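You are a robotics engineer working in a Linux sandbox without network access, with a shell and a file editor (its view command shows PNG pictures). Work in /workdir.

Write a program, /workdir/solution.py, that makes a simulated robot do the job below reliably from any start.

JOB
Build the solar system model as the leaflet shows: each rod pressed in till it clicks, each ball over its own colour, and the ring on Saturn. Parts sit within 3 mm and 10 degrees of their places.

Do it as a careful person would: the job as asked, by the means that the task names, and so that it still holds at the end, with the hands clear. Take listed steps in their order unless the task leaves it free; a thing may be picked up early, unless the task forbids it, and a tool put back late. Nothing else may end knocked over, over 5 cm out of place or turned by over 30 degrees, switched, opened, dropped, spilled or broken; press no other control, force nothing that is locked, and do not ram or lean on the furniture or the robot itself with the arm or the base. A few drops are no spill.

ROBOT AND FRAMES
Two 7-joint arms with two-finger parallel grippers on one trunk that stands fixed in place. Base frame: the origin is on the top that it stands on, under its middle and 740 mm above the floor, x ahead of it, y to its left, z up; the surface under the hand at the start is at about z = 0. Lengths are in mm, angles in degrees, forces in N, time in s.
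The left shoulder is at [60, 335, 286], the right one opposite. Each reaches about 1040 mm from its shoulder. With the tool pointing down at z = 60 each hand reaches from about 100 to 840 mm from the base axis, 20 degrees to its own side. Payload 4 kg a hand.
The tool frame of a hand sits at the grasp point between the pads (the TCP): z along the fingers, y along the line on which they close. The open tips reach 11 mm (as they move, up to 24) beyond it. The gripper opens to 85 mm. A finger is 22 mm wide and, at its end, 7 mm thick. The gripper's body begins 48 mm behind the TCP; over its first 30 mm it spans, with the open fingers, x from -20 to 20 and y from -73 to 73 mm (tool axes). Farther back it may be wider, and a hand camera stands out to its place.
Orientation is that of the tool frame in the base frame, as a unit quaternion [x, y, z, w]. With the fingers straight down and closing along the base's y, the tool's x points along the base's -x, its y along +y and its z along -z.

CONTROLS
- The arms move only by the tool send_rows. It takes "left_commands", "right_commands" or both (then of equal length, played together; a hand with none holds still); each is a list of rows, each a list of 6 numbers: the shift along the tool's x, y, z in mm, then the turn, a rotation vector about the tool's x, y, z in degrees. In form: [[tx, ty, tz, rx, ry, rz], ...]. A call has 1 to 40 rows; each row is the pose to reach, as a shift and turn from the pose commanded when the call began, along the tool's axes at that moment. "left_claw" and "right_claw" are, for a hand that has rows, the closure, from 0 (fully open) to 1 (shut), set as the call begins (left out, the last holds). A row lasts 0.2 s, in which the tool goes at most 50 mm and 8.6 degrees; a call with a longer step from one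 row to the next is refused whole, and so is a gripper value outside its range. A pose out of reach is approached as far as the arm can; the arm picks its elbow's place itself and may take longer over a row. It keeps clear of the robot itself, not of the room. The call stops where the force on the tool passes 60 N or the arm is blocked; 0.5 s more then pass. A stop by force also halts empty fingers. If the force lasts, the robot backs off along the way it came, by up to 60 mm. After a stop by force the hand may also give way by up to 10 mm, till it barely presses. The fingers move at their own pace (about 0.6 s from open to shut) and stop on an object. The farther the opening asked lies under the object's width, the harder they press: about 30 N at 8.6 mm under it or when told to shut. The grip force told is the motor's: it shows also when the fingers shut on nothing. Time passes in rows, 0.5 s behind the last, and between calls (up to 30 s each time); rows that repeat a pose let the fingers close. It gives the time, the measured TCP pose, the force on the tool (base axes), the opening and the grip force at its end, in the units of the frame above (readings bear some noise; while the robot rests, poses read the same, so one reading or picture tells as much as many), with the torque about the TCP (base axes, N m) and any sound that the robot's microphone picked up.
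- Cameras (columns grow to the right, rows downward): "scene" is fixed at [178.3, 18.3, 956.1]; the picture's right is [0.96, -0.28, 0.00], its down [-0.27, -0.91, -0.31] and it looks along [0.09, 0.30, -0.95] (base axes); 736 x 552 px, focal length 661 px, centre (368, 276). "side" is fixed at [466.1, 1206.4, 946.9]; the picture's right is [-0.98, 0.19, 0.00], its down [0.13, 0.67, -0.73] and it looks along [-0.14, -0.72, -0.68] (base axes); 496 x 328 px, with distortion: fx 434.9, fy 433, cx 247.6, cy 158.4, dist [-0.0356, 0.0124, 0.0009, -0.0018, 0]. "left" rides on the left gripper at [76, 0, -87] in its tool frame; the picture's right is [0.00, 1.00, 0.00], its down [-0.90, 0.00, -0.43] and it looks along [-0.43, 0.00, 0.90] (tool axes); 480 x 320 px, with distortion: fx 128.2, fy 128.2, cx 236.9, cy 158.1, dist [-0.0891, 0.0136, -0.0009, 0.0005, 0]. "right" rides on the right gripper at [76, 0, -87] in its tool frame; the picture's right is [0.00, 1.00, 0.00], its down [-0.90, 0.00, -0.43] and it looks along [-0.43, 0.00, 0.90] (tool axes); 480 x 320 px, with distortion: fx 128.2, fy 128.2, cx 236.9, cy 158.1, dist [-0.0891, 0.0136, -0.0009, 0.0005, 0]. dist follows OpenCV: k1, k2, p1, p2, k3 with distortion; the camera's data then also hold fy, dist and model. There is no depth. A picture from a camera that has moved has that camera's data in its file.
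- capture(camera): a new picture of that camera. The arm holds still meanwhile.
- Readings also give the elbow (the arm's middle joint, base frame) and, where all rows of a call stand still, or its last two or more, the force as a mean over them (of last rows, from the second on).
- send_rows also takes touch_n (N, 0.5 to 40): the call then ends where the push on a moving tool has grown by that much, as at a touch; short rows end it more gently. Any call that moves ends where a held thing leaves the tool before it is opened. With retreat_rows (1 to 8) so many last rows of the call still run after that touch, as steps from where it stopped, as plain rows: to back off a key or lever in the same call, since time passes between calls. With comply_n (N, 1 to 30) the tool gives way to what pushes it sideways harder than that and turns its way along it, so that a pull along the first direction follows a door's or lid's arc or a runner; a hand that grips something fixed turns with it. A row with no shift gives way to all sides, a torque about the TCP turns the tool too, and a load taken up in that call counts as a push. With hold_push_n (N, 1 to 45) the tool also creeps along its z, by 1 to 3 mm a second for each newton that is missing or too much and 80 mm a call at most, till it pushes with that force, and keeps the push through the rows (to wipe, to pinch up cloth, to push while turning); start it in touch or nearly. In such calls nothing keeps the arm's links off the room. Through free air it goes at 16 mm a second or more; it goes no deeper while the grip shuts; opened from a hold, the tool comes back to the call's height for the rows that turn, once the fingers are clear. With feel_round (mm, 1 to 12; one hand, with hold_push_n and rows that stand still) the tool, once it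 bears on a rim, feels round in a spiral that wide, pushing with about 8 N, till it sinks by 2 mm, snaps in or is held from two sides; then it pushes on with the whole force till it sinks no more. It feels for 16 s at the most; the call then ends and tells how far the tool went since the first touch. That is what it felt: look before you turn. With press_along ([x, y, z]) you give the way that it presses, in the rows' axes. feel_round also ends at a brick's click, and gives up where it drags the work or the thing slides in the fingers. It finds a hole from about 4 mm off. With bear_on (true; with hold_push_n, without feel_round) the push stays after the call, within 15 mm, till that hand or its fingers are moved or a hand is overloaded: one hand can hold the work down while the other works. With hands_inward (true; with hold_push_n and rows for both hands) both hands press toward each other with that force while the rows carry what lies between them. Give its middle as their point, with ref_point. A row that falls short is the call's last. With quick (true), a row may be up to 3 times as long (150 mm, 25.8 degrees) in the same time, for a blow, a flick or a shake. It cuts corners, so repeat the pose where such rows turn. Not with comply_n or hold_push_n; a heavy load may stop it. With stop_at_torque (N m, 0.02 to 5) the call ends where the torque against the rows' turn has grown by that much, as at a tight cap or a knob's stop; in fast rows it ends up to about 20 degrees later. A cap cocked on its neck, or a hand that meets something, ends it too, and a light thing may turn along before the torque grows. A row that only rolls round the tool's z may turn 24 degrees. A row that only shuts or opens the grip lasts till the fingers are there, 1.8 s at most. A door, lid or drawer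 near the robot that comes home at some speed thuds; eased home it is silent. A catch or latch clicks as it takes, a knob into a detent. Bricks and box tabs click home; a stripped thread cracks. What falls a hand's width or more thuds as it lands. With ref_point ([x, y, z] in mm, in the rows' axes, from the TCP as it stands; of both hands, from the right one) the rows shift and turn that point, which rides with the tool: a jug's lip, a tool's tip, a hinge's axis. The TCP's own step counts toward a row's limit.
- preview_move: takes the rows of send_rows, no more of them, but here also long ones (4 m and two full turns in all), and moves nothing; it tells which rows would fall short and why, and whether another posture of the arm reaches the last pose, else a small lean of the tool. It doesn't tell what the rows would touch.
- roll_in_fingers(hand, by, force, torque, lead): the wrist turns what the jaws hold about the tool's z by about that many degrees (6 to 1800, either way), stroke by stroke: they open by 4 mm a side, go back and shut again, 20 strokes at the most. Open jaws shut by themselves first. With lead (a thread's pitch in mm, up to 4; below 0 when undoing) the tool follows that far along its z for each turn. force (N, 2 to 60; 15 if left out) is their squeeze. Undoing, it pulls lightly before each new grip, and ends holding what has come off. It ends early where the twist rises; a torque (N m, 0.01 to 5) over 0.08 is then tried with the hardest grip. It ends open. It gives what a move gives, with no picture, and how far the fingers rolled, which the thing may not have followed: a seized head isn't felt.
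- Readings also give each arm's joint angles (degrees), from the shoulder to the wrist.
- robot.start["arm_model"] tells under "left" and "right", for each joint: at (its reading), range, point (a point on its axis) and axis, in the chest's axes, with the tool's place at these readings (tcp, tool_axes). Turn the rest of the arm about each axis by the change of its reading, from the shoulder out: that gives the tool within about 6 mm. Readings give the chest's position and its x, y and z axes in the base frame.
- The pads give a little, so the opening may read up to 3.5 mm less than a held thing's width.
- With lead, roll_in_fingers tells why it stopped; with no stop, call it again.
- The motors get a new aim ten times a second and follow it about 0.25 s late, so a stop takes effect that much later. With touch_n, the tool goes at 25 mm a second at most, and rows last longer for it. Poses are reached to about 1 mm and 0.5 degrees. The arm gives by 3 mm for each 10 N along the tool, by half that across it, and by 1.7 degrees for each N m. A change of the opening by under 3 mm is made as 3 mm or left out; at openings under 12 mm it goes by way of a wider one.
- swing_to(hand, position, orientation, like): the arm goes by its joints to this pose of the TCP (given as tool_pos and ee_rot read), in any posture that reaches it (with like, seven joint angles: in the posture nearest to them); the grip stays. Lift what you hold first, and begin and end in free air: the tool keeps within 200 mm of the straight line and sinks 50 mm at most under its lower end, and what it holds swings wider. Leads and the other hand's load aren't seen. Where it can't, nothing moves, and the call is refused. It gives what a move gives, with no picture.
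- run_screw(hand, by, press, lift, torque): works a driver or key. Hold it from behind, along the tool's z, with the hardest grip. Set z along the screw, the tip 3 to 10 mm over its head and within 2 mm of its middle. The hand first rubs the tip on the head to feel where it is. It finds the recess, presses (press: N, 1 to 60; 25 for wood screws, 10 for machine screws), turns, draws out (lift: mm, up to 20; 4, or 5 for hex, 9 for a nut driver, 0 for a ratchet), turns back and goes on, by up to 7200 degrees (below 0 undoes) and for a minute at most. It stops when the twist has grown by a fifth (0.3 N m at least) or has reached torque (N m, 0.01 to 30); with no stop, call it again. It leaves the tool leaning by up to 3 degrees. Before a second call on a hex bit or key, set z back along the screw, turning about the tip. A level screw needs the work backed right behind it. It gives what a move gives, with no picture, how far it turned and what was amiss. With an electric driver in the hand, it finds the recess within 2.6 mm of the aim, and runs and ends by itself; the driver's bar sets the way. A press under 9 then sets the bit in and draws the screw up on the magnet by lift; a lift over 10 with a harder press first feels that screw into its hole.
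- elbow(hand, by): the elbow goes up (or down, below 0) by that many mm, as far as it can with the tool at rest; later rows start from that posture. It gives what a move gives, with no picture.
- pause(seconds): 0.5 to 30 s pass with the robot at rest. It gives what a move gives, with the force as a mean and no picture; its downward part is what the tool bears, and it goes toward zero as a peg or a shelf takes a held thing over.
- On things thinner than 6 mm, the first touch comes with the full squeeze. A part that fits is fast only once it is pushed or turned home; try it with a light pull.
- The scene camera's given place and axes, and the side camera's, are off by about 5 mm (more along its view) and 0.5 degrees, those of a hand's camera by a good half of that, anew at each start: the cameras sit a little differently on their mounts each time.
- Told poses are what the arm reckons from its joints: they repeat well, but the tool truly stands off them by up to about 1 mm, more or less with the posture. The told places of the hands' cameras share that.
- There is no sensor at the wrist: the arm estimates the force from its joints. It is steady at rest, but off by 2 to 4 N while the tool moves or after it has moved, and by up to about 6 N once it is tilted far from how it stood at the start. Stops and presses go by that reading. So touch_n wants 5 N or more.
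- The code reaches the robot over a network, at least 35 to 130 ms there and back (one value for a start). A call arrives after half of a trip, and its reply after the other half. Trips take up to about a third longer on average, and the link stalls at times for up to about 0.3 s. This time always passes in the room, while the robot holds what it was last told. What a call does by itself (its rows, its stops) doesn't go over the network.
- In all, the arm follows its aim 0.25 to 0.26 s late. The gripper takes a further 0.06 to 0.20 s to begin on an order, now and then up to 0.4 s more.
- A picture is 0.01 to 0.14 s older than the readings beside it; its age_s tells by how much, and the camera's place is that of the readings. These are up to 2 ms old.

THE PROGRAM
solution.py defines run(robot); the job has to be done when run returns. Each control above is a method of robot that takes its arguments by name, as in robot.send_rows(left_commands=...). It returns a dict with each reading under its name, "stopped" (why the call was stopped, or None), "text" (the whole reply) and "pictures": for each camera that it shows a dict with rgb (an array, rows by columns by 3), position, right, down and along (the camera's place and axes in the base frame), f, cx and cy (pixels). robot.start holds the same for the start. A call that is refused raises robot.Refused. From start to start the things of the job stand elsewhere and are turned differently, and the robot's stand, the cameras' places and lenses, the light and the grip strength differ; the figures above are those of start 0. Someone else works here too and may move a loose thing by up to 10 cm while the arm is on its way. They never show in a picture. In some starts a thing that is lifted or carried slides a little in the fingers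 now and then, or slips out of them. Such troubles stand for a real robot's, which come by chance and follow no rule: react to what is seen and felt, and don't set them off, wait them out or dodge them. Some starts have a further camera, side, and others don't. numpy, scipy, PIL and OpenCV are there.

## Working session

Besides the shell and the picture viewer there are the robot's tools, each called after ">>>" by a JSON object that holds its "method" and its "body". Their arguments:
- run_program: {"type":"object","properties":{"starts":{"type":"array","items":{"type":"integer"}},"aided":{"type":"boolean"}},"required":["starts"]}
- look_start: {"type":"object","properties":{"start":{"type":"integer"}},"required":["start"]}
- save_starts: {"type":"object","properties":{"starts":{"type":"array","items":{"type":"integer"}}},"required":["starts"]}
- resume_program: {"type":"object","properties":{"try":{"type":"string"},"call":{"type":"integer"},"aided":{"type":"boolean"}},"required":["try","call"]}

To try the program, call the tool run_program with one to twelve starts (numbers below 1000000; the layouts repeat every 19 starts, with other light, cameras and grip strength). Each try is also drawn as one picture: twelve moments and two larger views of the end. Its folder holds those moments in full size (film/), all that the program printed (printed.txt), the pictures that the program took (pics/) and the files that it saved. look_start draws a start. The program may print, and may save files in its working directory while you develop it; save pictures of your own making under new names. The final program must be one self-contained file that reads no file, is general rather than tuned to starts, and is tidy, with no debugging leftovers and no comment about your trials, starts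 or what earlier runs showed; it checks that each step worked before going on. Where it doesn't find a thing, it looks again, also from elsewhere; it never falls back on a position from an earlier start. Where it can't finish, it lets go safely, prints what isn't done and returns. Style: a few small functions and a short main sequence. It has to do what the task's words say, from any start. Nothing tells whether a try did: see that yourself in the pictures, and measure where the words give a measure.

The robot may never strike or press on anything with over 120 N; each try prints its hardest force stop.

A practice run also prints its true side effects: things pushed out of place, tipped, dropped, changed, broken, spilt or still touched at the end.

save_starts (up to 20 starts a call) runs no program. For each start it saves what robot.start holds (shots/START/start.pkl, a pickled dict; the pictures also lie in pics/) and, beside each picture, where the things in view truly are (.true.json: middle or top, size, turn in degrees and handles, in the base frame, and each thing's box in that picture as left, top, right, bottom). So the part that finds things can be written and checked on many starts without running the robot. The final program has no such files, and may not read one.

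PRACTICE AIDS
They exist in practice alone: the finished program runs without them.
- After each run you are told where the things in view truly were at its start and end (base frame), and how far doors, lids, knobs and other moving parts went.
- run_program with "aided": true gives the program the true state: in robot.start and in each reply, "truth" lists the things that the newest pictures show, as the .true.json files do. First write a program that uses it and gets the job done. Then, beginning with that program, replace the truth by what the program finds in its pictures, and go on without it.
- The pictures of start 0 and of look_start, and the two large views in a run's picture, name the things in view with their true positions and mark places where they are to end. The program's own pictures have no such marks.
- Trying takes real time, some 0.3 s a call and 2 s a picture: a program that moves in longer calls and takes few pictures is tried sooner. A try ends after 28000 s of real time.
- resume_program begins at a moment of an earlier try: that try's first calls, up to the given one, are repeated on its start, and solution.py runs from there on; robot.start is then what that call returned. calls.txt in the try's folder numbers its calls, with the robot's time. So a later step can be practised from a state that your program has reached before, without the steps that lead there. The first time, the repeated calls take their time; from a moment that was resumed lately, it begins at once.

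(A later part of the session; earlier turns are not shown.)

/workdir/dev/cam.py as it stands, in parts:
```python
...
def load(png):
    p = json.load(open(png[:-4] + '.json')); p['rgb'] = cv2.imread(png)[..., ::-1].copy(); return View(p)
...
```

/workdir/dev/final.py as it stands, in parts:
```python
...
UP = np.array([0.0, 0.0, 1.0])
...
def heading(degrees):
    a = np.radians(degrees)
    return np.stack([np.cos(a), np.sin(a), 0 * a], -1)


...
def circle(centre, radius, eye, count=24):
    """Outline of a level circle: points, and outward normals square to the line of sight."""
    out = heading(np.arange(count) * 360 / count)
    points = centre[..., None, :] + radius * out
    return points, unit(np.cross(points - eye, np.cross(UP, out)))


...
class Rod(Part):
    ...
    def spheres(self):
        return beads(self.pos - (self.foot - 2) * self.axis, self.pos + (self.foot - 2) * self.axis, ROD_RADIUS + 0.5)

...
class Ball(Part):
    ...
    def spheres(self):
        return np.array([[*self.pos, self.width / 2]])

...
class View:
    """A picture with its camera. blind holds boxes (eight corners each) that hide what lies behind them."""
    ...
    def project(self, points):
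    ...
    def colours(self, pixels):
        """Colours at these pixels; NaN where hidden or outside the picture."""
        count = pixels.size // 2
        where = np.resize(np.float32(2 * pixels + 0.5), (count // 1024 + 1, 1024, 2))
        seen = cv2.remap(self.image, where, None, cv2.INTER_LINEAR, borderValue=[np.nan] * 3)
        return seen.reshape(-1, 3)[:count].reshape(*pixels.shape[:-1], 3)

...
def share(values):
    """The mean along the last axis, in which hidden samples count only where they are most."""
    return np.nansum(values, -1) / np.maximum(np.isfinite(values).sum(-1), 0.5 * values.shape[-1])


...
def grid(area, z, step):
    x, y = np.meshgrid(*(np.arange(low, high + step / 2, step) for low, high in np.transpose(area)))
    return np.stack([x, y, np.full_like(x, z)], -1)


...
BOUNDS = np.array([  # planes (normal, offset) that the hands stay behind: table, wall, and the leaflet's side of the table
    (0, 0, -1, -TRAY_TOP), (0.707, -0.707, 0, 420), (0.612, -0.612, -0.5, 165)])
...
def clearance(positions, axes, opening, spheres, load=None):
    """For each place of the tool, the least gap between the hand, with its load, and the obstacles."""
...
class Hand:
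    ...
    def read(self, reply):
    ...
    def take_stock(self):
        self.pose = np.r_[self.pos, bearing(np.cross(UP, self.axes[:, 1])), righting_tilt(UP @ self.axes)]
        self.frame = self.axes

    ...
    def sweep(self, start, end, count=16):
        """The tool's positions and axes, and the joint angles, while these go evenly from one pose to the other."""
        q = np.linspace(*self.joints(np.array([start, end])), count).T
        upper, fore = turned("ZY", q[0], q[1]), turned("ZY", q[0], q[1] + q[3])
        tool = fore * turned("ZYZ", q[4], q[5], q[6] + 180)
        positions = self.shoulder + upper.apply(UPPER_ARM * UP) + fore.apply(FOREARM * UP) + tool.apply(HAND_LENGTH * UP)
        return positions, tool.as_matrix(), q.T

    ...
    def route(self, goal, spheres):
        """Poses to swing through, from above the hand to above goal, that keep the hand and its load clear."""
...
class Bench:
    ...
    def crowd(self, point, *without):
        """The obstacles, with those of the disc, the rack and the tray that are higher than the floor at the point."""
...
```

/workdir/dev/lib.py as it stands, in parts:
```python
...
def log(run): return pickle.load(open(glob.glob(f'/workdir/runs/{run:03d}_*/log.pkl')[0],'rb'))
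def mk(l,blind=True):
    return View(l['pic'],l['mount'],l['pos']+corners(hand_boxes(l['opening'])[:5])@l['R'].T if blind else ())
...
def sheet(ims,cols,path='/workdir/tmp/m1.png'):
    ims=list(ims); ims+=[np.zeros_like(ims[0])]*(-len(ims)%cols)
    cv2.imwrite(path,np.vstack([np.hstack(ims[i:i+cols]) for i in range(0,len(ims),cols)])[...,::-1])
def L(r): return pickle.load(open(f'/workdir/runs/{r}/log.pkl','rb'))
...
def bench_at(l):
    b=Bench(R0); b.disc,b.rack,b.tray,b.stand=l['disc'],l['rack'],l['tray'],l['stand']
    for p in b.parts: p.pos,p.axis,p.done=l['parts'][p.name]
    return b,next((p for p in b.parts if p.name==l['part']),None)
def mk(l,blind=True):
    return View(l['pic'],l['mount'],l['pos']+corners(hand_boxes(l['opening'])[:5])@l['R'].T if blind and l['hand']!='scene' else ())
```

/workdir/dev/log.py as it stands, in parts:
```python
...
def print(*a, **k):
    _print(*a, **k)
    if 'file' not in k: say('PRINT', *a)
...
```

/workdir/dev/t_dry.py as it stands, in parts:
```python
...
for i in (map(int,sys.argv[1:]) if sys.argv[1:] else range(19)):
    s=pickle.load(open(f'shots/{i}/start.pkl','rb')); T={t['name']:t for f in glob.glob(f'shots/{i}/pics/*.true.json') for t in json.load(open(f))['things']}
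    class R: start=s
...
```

View /workdir/tmp/m1.png

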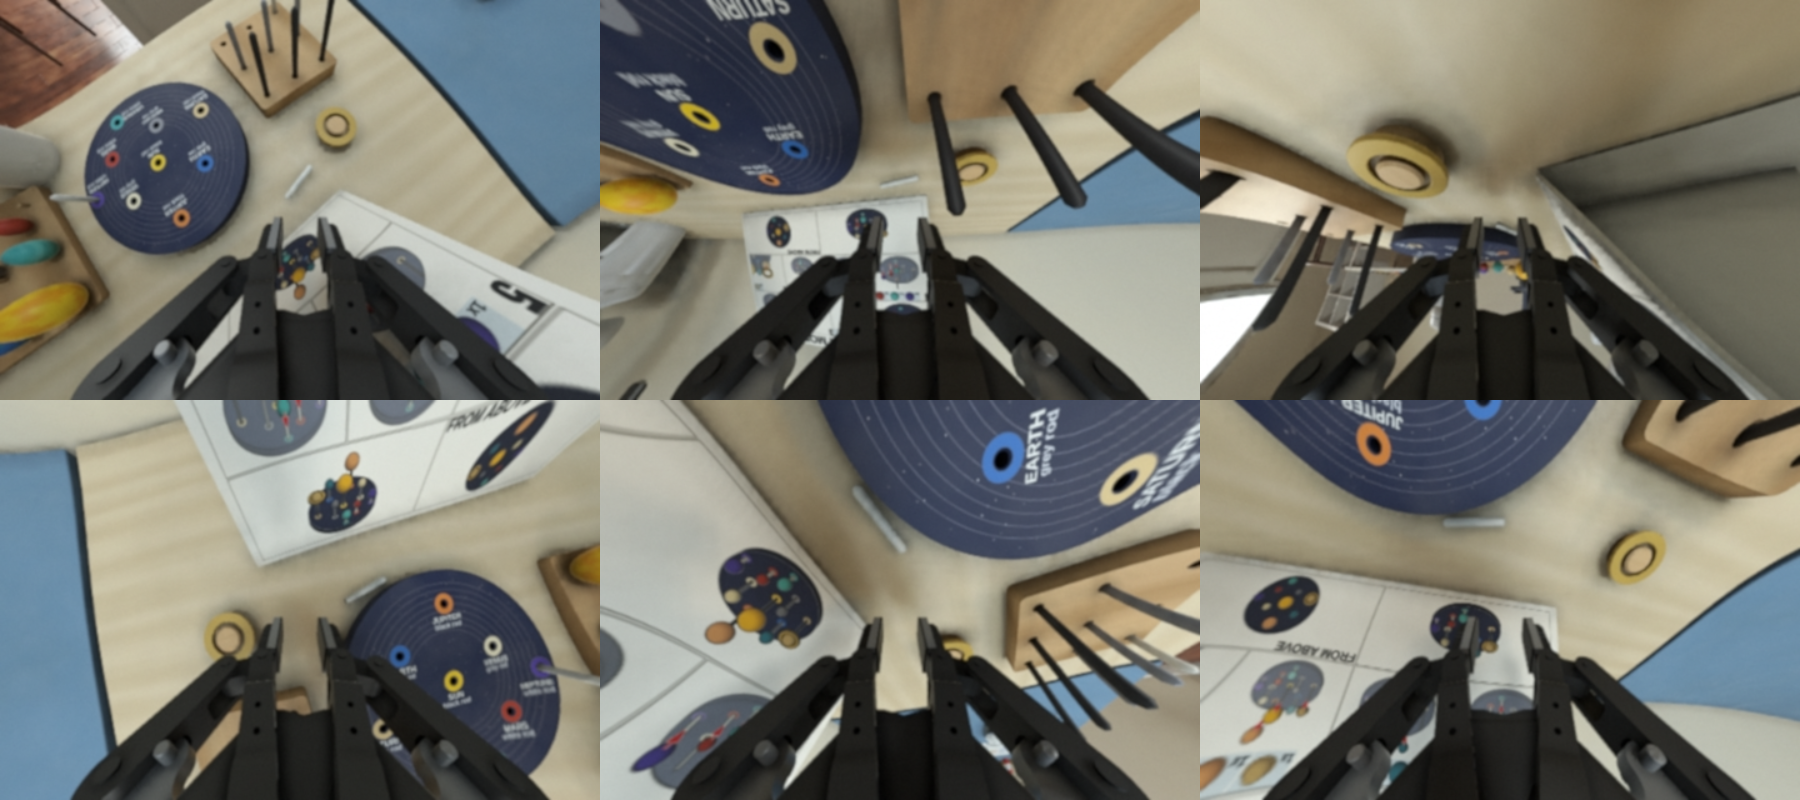

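```bash
cd /workdir; cat > /tmp/a.py <<'E'
exec(open('/workdir/dev/lib.py').read())
# top-down rectification of scene pictures at z=0, with lines of constant d=(x-y)*.707
ims=[]
for run in ('024_start11','024_start12','023_start10','018_start7'):
    l=[l for l in L(run) if l['hand']=='scene'][-1]; v=mk(l)
    c=grid(np.array([[-150,-200],[800,750.]]),0,2.0); im=np.nan_to_num(v.colours(v.project(c))).astype(np.uint8).copy()
    for d,col in ((140,(255,0,0)),(160,(0,255,0)),(180,(0,0,255)),(-260,(255,0,255))):
        P=[(np.array([s*.707+d*.707+150,s*.707-d*.707+200])/2).astype(int) for s in (-200,1100)]; cv2.line(im,tuple(P[0].tolist()),tuple(P[1].tolist()),col,1)
    ims.append(cv2.resize(im[::-1],None,fx=1.5,fy=1.5))
sheet(ims,2)
E
python3 /tmp/a.py
```

```text
(no output)
```

View /workdir/tmp/m1.png

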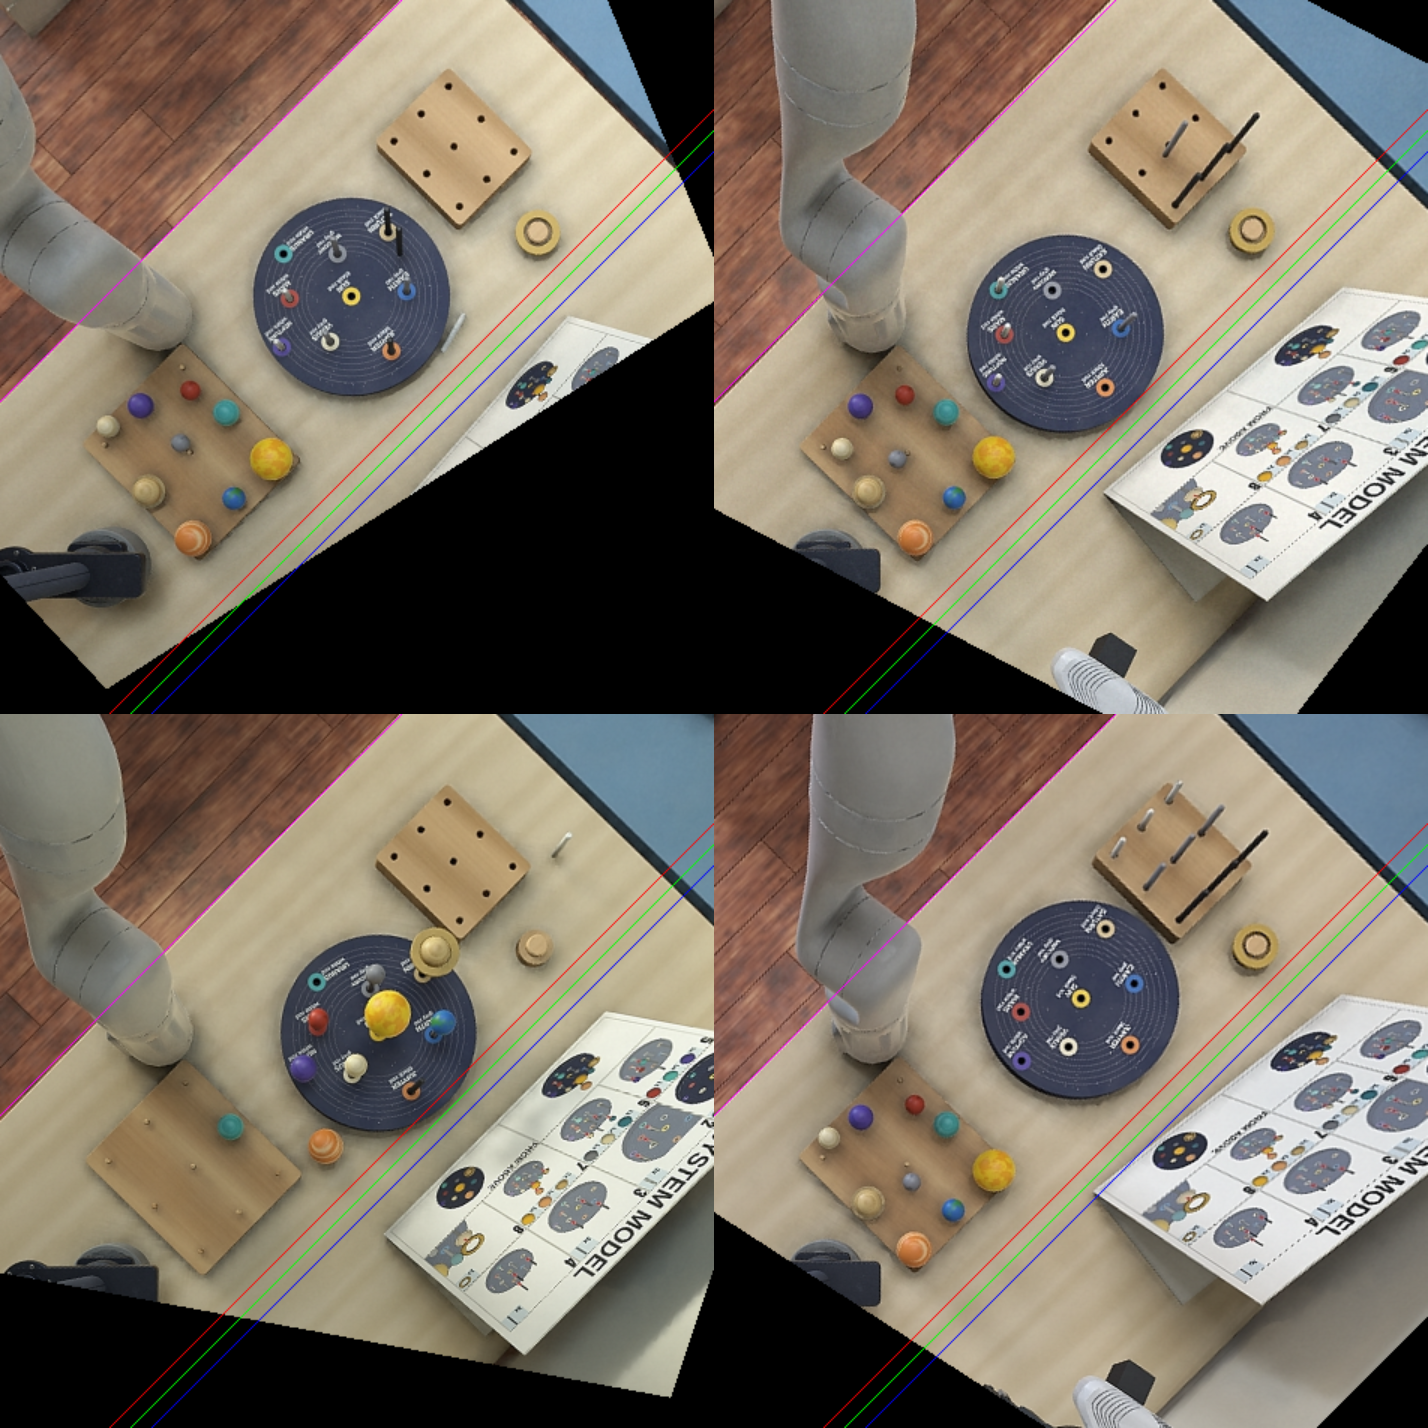

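```bash
cd /workdir; cat > /tmp/a.py <<'E'
exec(open('/workdir/dev/lib.py').read())
ls=[l for l in L('024_start11') if 243<l['call']<300]
c=grid(np.array([[380,200],[640,460.]]),4,.7); ims=[]
for l in ls[:6]:
    v=mk(l); im=np.nan_to_num(v.colours(v.project(c))).astype(np.uint8).copy()
    for p in ((520,351),(533,287)): cv2.circle(im,(int((p[0]-380)/.7),int((p[1]-200)/.7)),4,(255,0,0),1)
    ims.append(im[::-1])
sheet(ims,3)
E
python3 /tmp/a.py; sed -n 236,246p runs/024_start11/calls.txt
```

```text
236 526.6 s send_rows
237 528.2 s send_rows
238 537.9 s swing_to
239 539.1 s send_rows
240 541.3 s send_rows
241 545.0 s send_rows
242 546.8 s send_rows
243 548.4 s send_rows
244 549.6 s send_rows
245 564.4 s swing_to
246 565.6 s send_rows
```

View /workdir/tmp/m1.png

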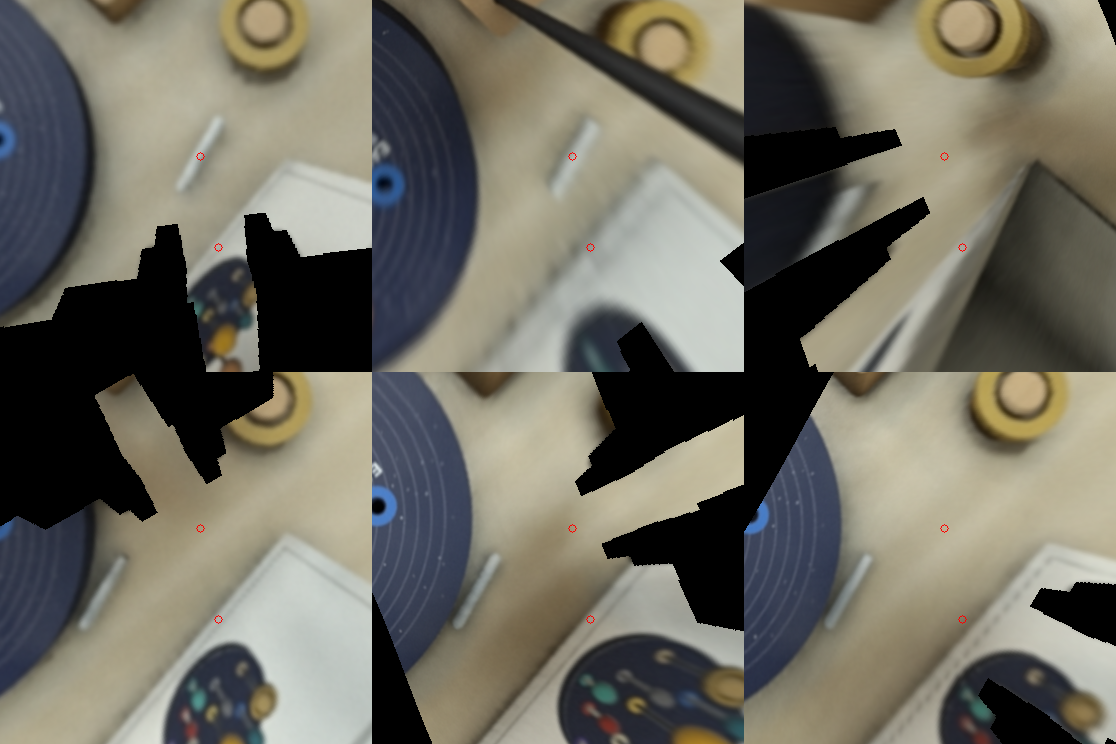

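```bash
cd /workdir; cat > /tmp/a.py <<'E'
exec(open('/workdir/dev/lib.py').read())
A=L('024_start11'); ls=[l for l in A if 243<l['call']<300]
b,p=bench_at(ls[0]); h=b.hands['left']
def pose(l): h.pos,h.axes=l['pos'],l['R']; h.take_stock(); return h.pose.copy()
a,c=pose(ls[1]),pose(ls[2]); h.pose=a; h.opening=ls[1]['opening']; r=h.route(c,b.crowd(p.pos)); print(a,r,c)
way=[a,*r,c]
for s,e in zip(way,way[1:]):
    P,AX,_=h.sweep(s,e,40); BOUNDS0=BOUNDS; BOUNDS=np.array([[0,0,-1,500.]]); print(clearance(P,AX,h.opening,p.spheres()).min()); BOUNDS=BOUNDS0
c=grid(np.array([[280,0],[700,420.]]),0,1.5); ims=[]
def top(v,txt):
    im=np.nan_to_num(v.colours(v.project(c))).astype(np.uint8).copy()
    for d,col in ((150,(255,0,0)),(180,(0,0,255))):
        P=[(np.array([s*.707+d*.707-280,s*.707-d*.707])/1.5).astype(int) for s in (-200,1100)]; cv2.line(im,tuple(P[0].tolist()),tuple(P[1].tolist()),col,1)
    im=im[::-1].copy(); cv2.putText(im,txt,(3,14),0,.5,(255,0,255),1); return im
sc=[l for l in A if l['hand']=='scene']
ims+=[top(mk(l),str(l['call'])) for l in sc[3:]]
for i in range(19):
    s=pickle.load(open(f'shots/{i}/start.pkl','rb')); ims.append(top(View(s['pictures']['scene']),f's{i}'))
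sheet(ims,6)
E
python3 /tmp/a.py
```

```text
[473.7 411.2 110.2 127.4 -36. ] [array([473.7, 411.2, 170.2, 127.4, -36. ]), array([553.4, 364.5,  83.9,  22.5, -35.9])] [553.4 364.5  53.9  22.5 -35.9]
95.6661541606135
49.531903107122574
20.51005355755295
```

View /workdir/tmp/m1.png

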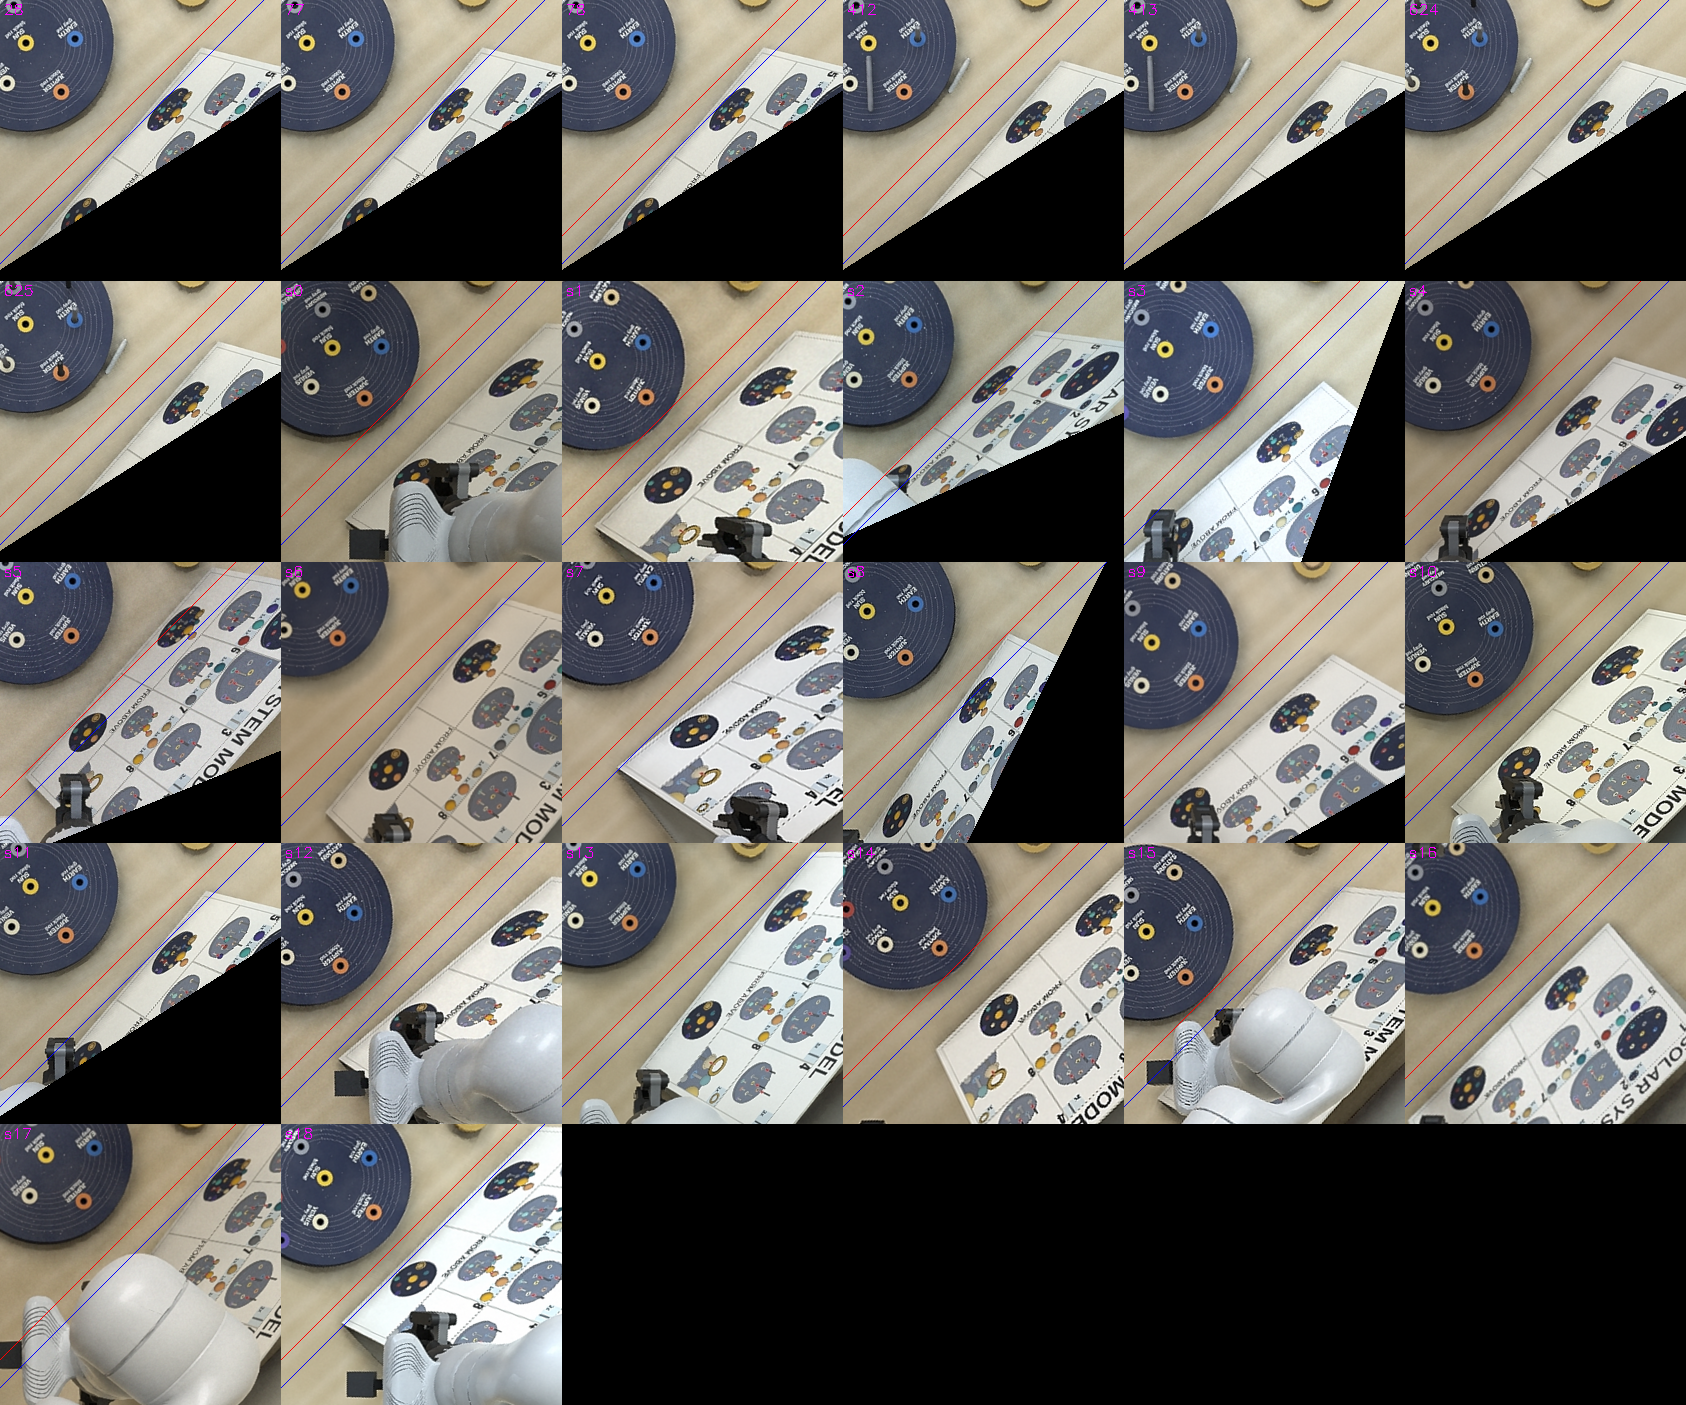

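```bash
cd /workdir; cat > /tmp/a.py <<'E'
exec(open('/workdir/dev/lib.py').read())
A=L('024_start12')
ims=[np.array(l['pic']['rgb'])[...,:3] for l in A if l['hand']=='scene'][2:3]
cv2.imwrite('tmp/m1.png',cv2.resize(ims[0],None,fx=2,fy=2)[...,::-1])
for i in range(19):
    s=pickle.load(open(f'shots/{i}/start.pkl','rb')); print(i,list(s['pictures']),end='; ')
s=pickle.load(open(f'shots/12/start.pkl','rb'))
cv2.imwrite('tmp/m2.png',np.hstack([cv2.resize(np.array(s['pictures'][k]['rgb'])[...,:3],(960,640))[...,::-1] for k in s['pictures'] if k in('right','side')]))
E
python3 /tmp/a.py
```

```text
0 ['scene', 'right', 'left', 'side']; 1 ['scene', 'right', 'left', 'side']; 2 ['scene', 'right', 'left', 'side']; 3 ['scene', 'right', 'left', 'side']; 4 ['scene', 'right', 'left', 'side']; 5 ['scene', 'right', 'left', 'side']; 6 ['scene', 'right', 'left', 'side']; 7 ['scene', 'right', 'left', 'side']; 8 ['scene', 'right', 'left', 'side']; 9 ['scene', 'right', 'left', 'side']; 10 ['scene', 'right', 'left', 'side']; 11 ['scene', 'right', 'left', 'side']; 12 ['scene', 'right', 'left', 'side']; 13 ['scene', 'right', 'left', 'side']; 14 ['scene', 'right', 'left', 'side']; 15 ['scene', 'right', 'left', 'side']; 16 ['scene', 'right', 'left', 'side']; 17 ['scene', 'right', 'left', 'side']; 18 ['scene', 'right', 'left', 'side']; 
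```

View /workdir/tmp/m1.png

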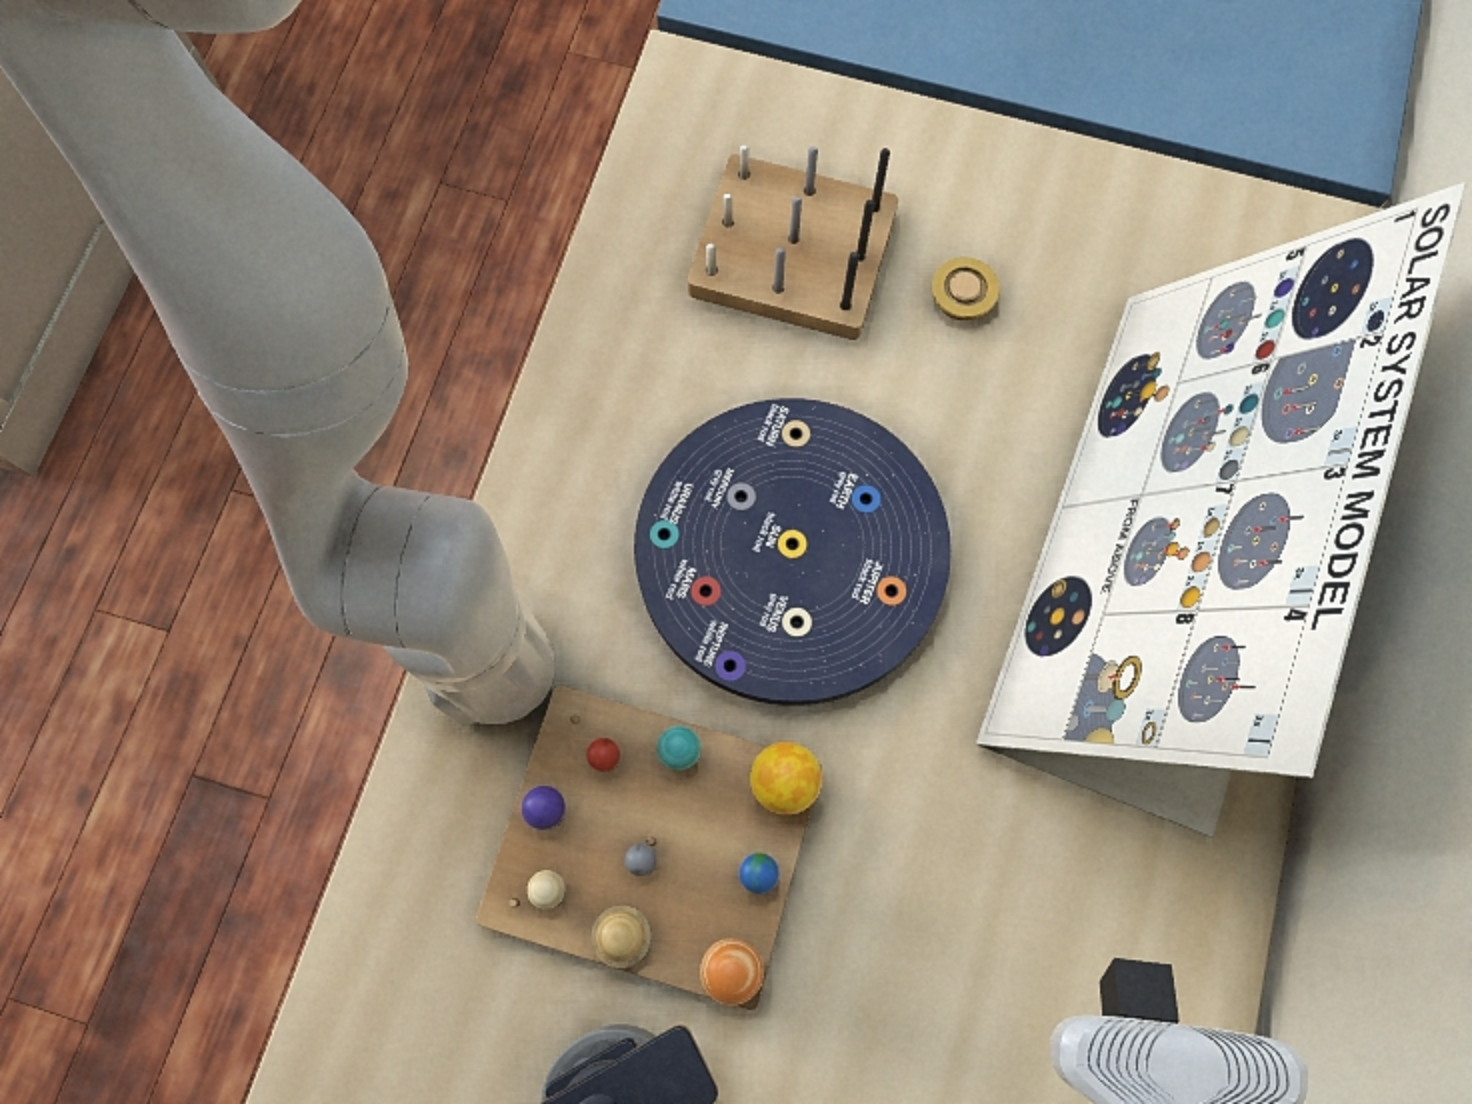

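```bash
cd /workdir; cat > /tmp/a.py <<'E'
exec(open('/workdir/dev/lib.py').read())
l=[l for l in L('024_start12') if l['hand']=='scene'][-1]; v=mk(l)
px=np.array([(978,744),(1128,298),(1313,776),(1464,183)])/2-.25
def model(q):
    x,y,yaw,W,Ln,th=q; a=heading(yaw); n=heading(yaw-90); up=Ln*(np.cos(np.radians(th))*n+np.sin(np.radians(th))*UP); c=np.array([x,y,0])
    return np.array([c-W/2*a,c+W/2*a,c-W/2*a+up,c+W/2*a+up])
r=least_squares(lambda q:(v.project(model(q))-px).ravel(),[500,230,45,400,300,60]); print(r.x,r.fun)
def spot_leaflet(view):
    best=[]
    along=np.linspace(-150,150,31)[:,None]
    poses=np.array([(*(480*heading(45)+d*heading(-45)),yaw) for d in range(120,250,2) for yaw in range(30,61)])
    pts=poses[:,None,:3]+along*heading(poses[:,3])[:,None]
    out=heading(poses[:,3]-90)[:,None]
    def blue(k):
        c=np.log(view.colours(view.project(pts+k*out))+15); return c[...,2]-c[...,0]
    step=np.minimum(blue(3),blue(7))-np.maximum(blue(-3),blue(-9))
    sc=share(np.tanh(step/.08))
    return poses[sc.argmax()],sc.max()
c=grid(np.array([[280,0],[700,420.]]),0,1.5); ims=[]
for i in range(19):
    s=pickle.load(open(f'shots/{i}/start.pkl','rb')); v=View(s['pictures']['scene']); p,sc=spot_leaflet(v)
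    im=np.nan_to_num(v.colours(v.project(c))).astype(np.uint8).copy()
    P=[((p[:2]+k*heading(p[3])[:2]-[280,0])/1.5).astype(int).tolist() for k in (-200,200)]; cv2.line(im,tuple(P[0]),tuple(P[1]),(255,0,0),1)
    im=im[::-1].copy(); cv2.putText(im,f's{i} {sc:.2f} d{(p[0]-p[1])*.707:.0f} {p[3]:.0f}',(3,14),0,.5,(255,0,255),1); ims.append(im)
sheet(ims,5)
E
python3 /tmp/a.py
```

```text
[528.2 230.6  40.8 420.2 300.6  59.9] [ 0.2 -0.1 -0.2  0.  -0.1  0.1  0.1 -0. ]
```

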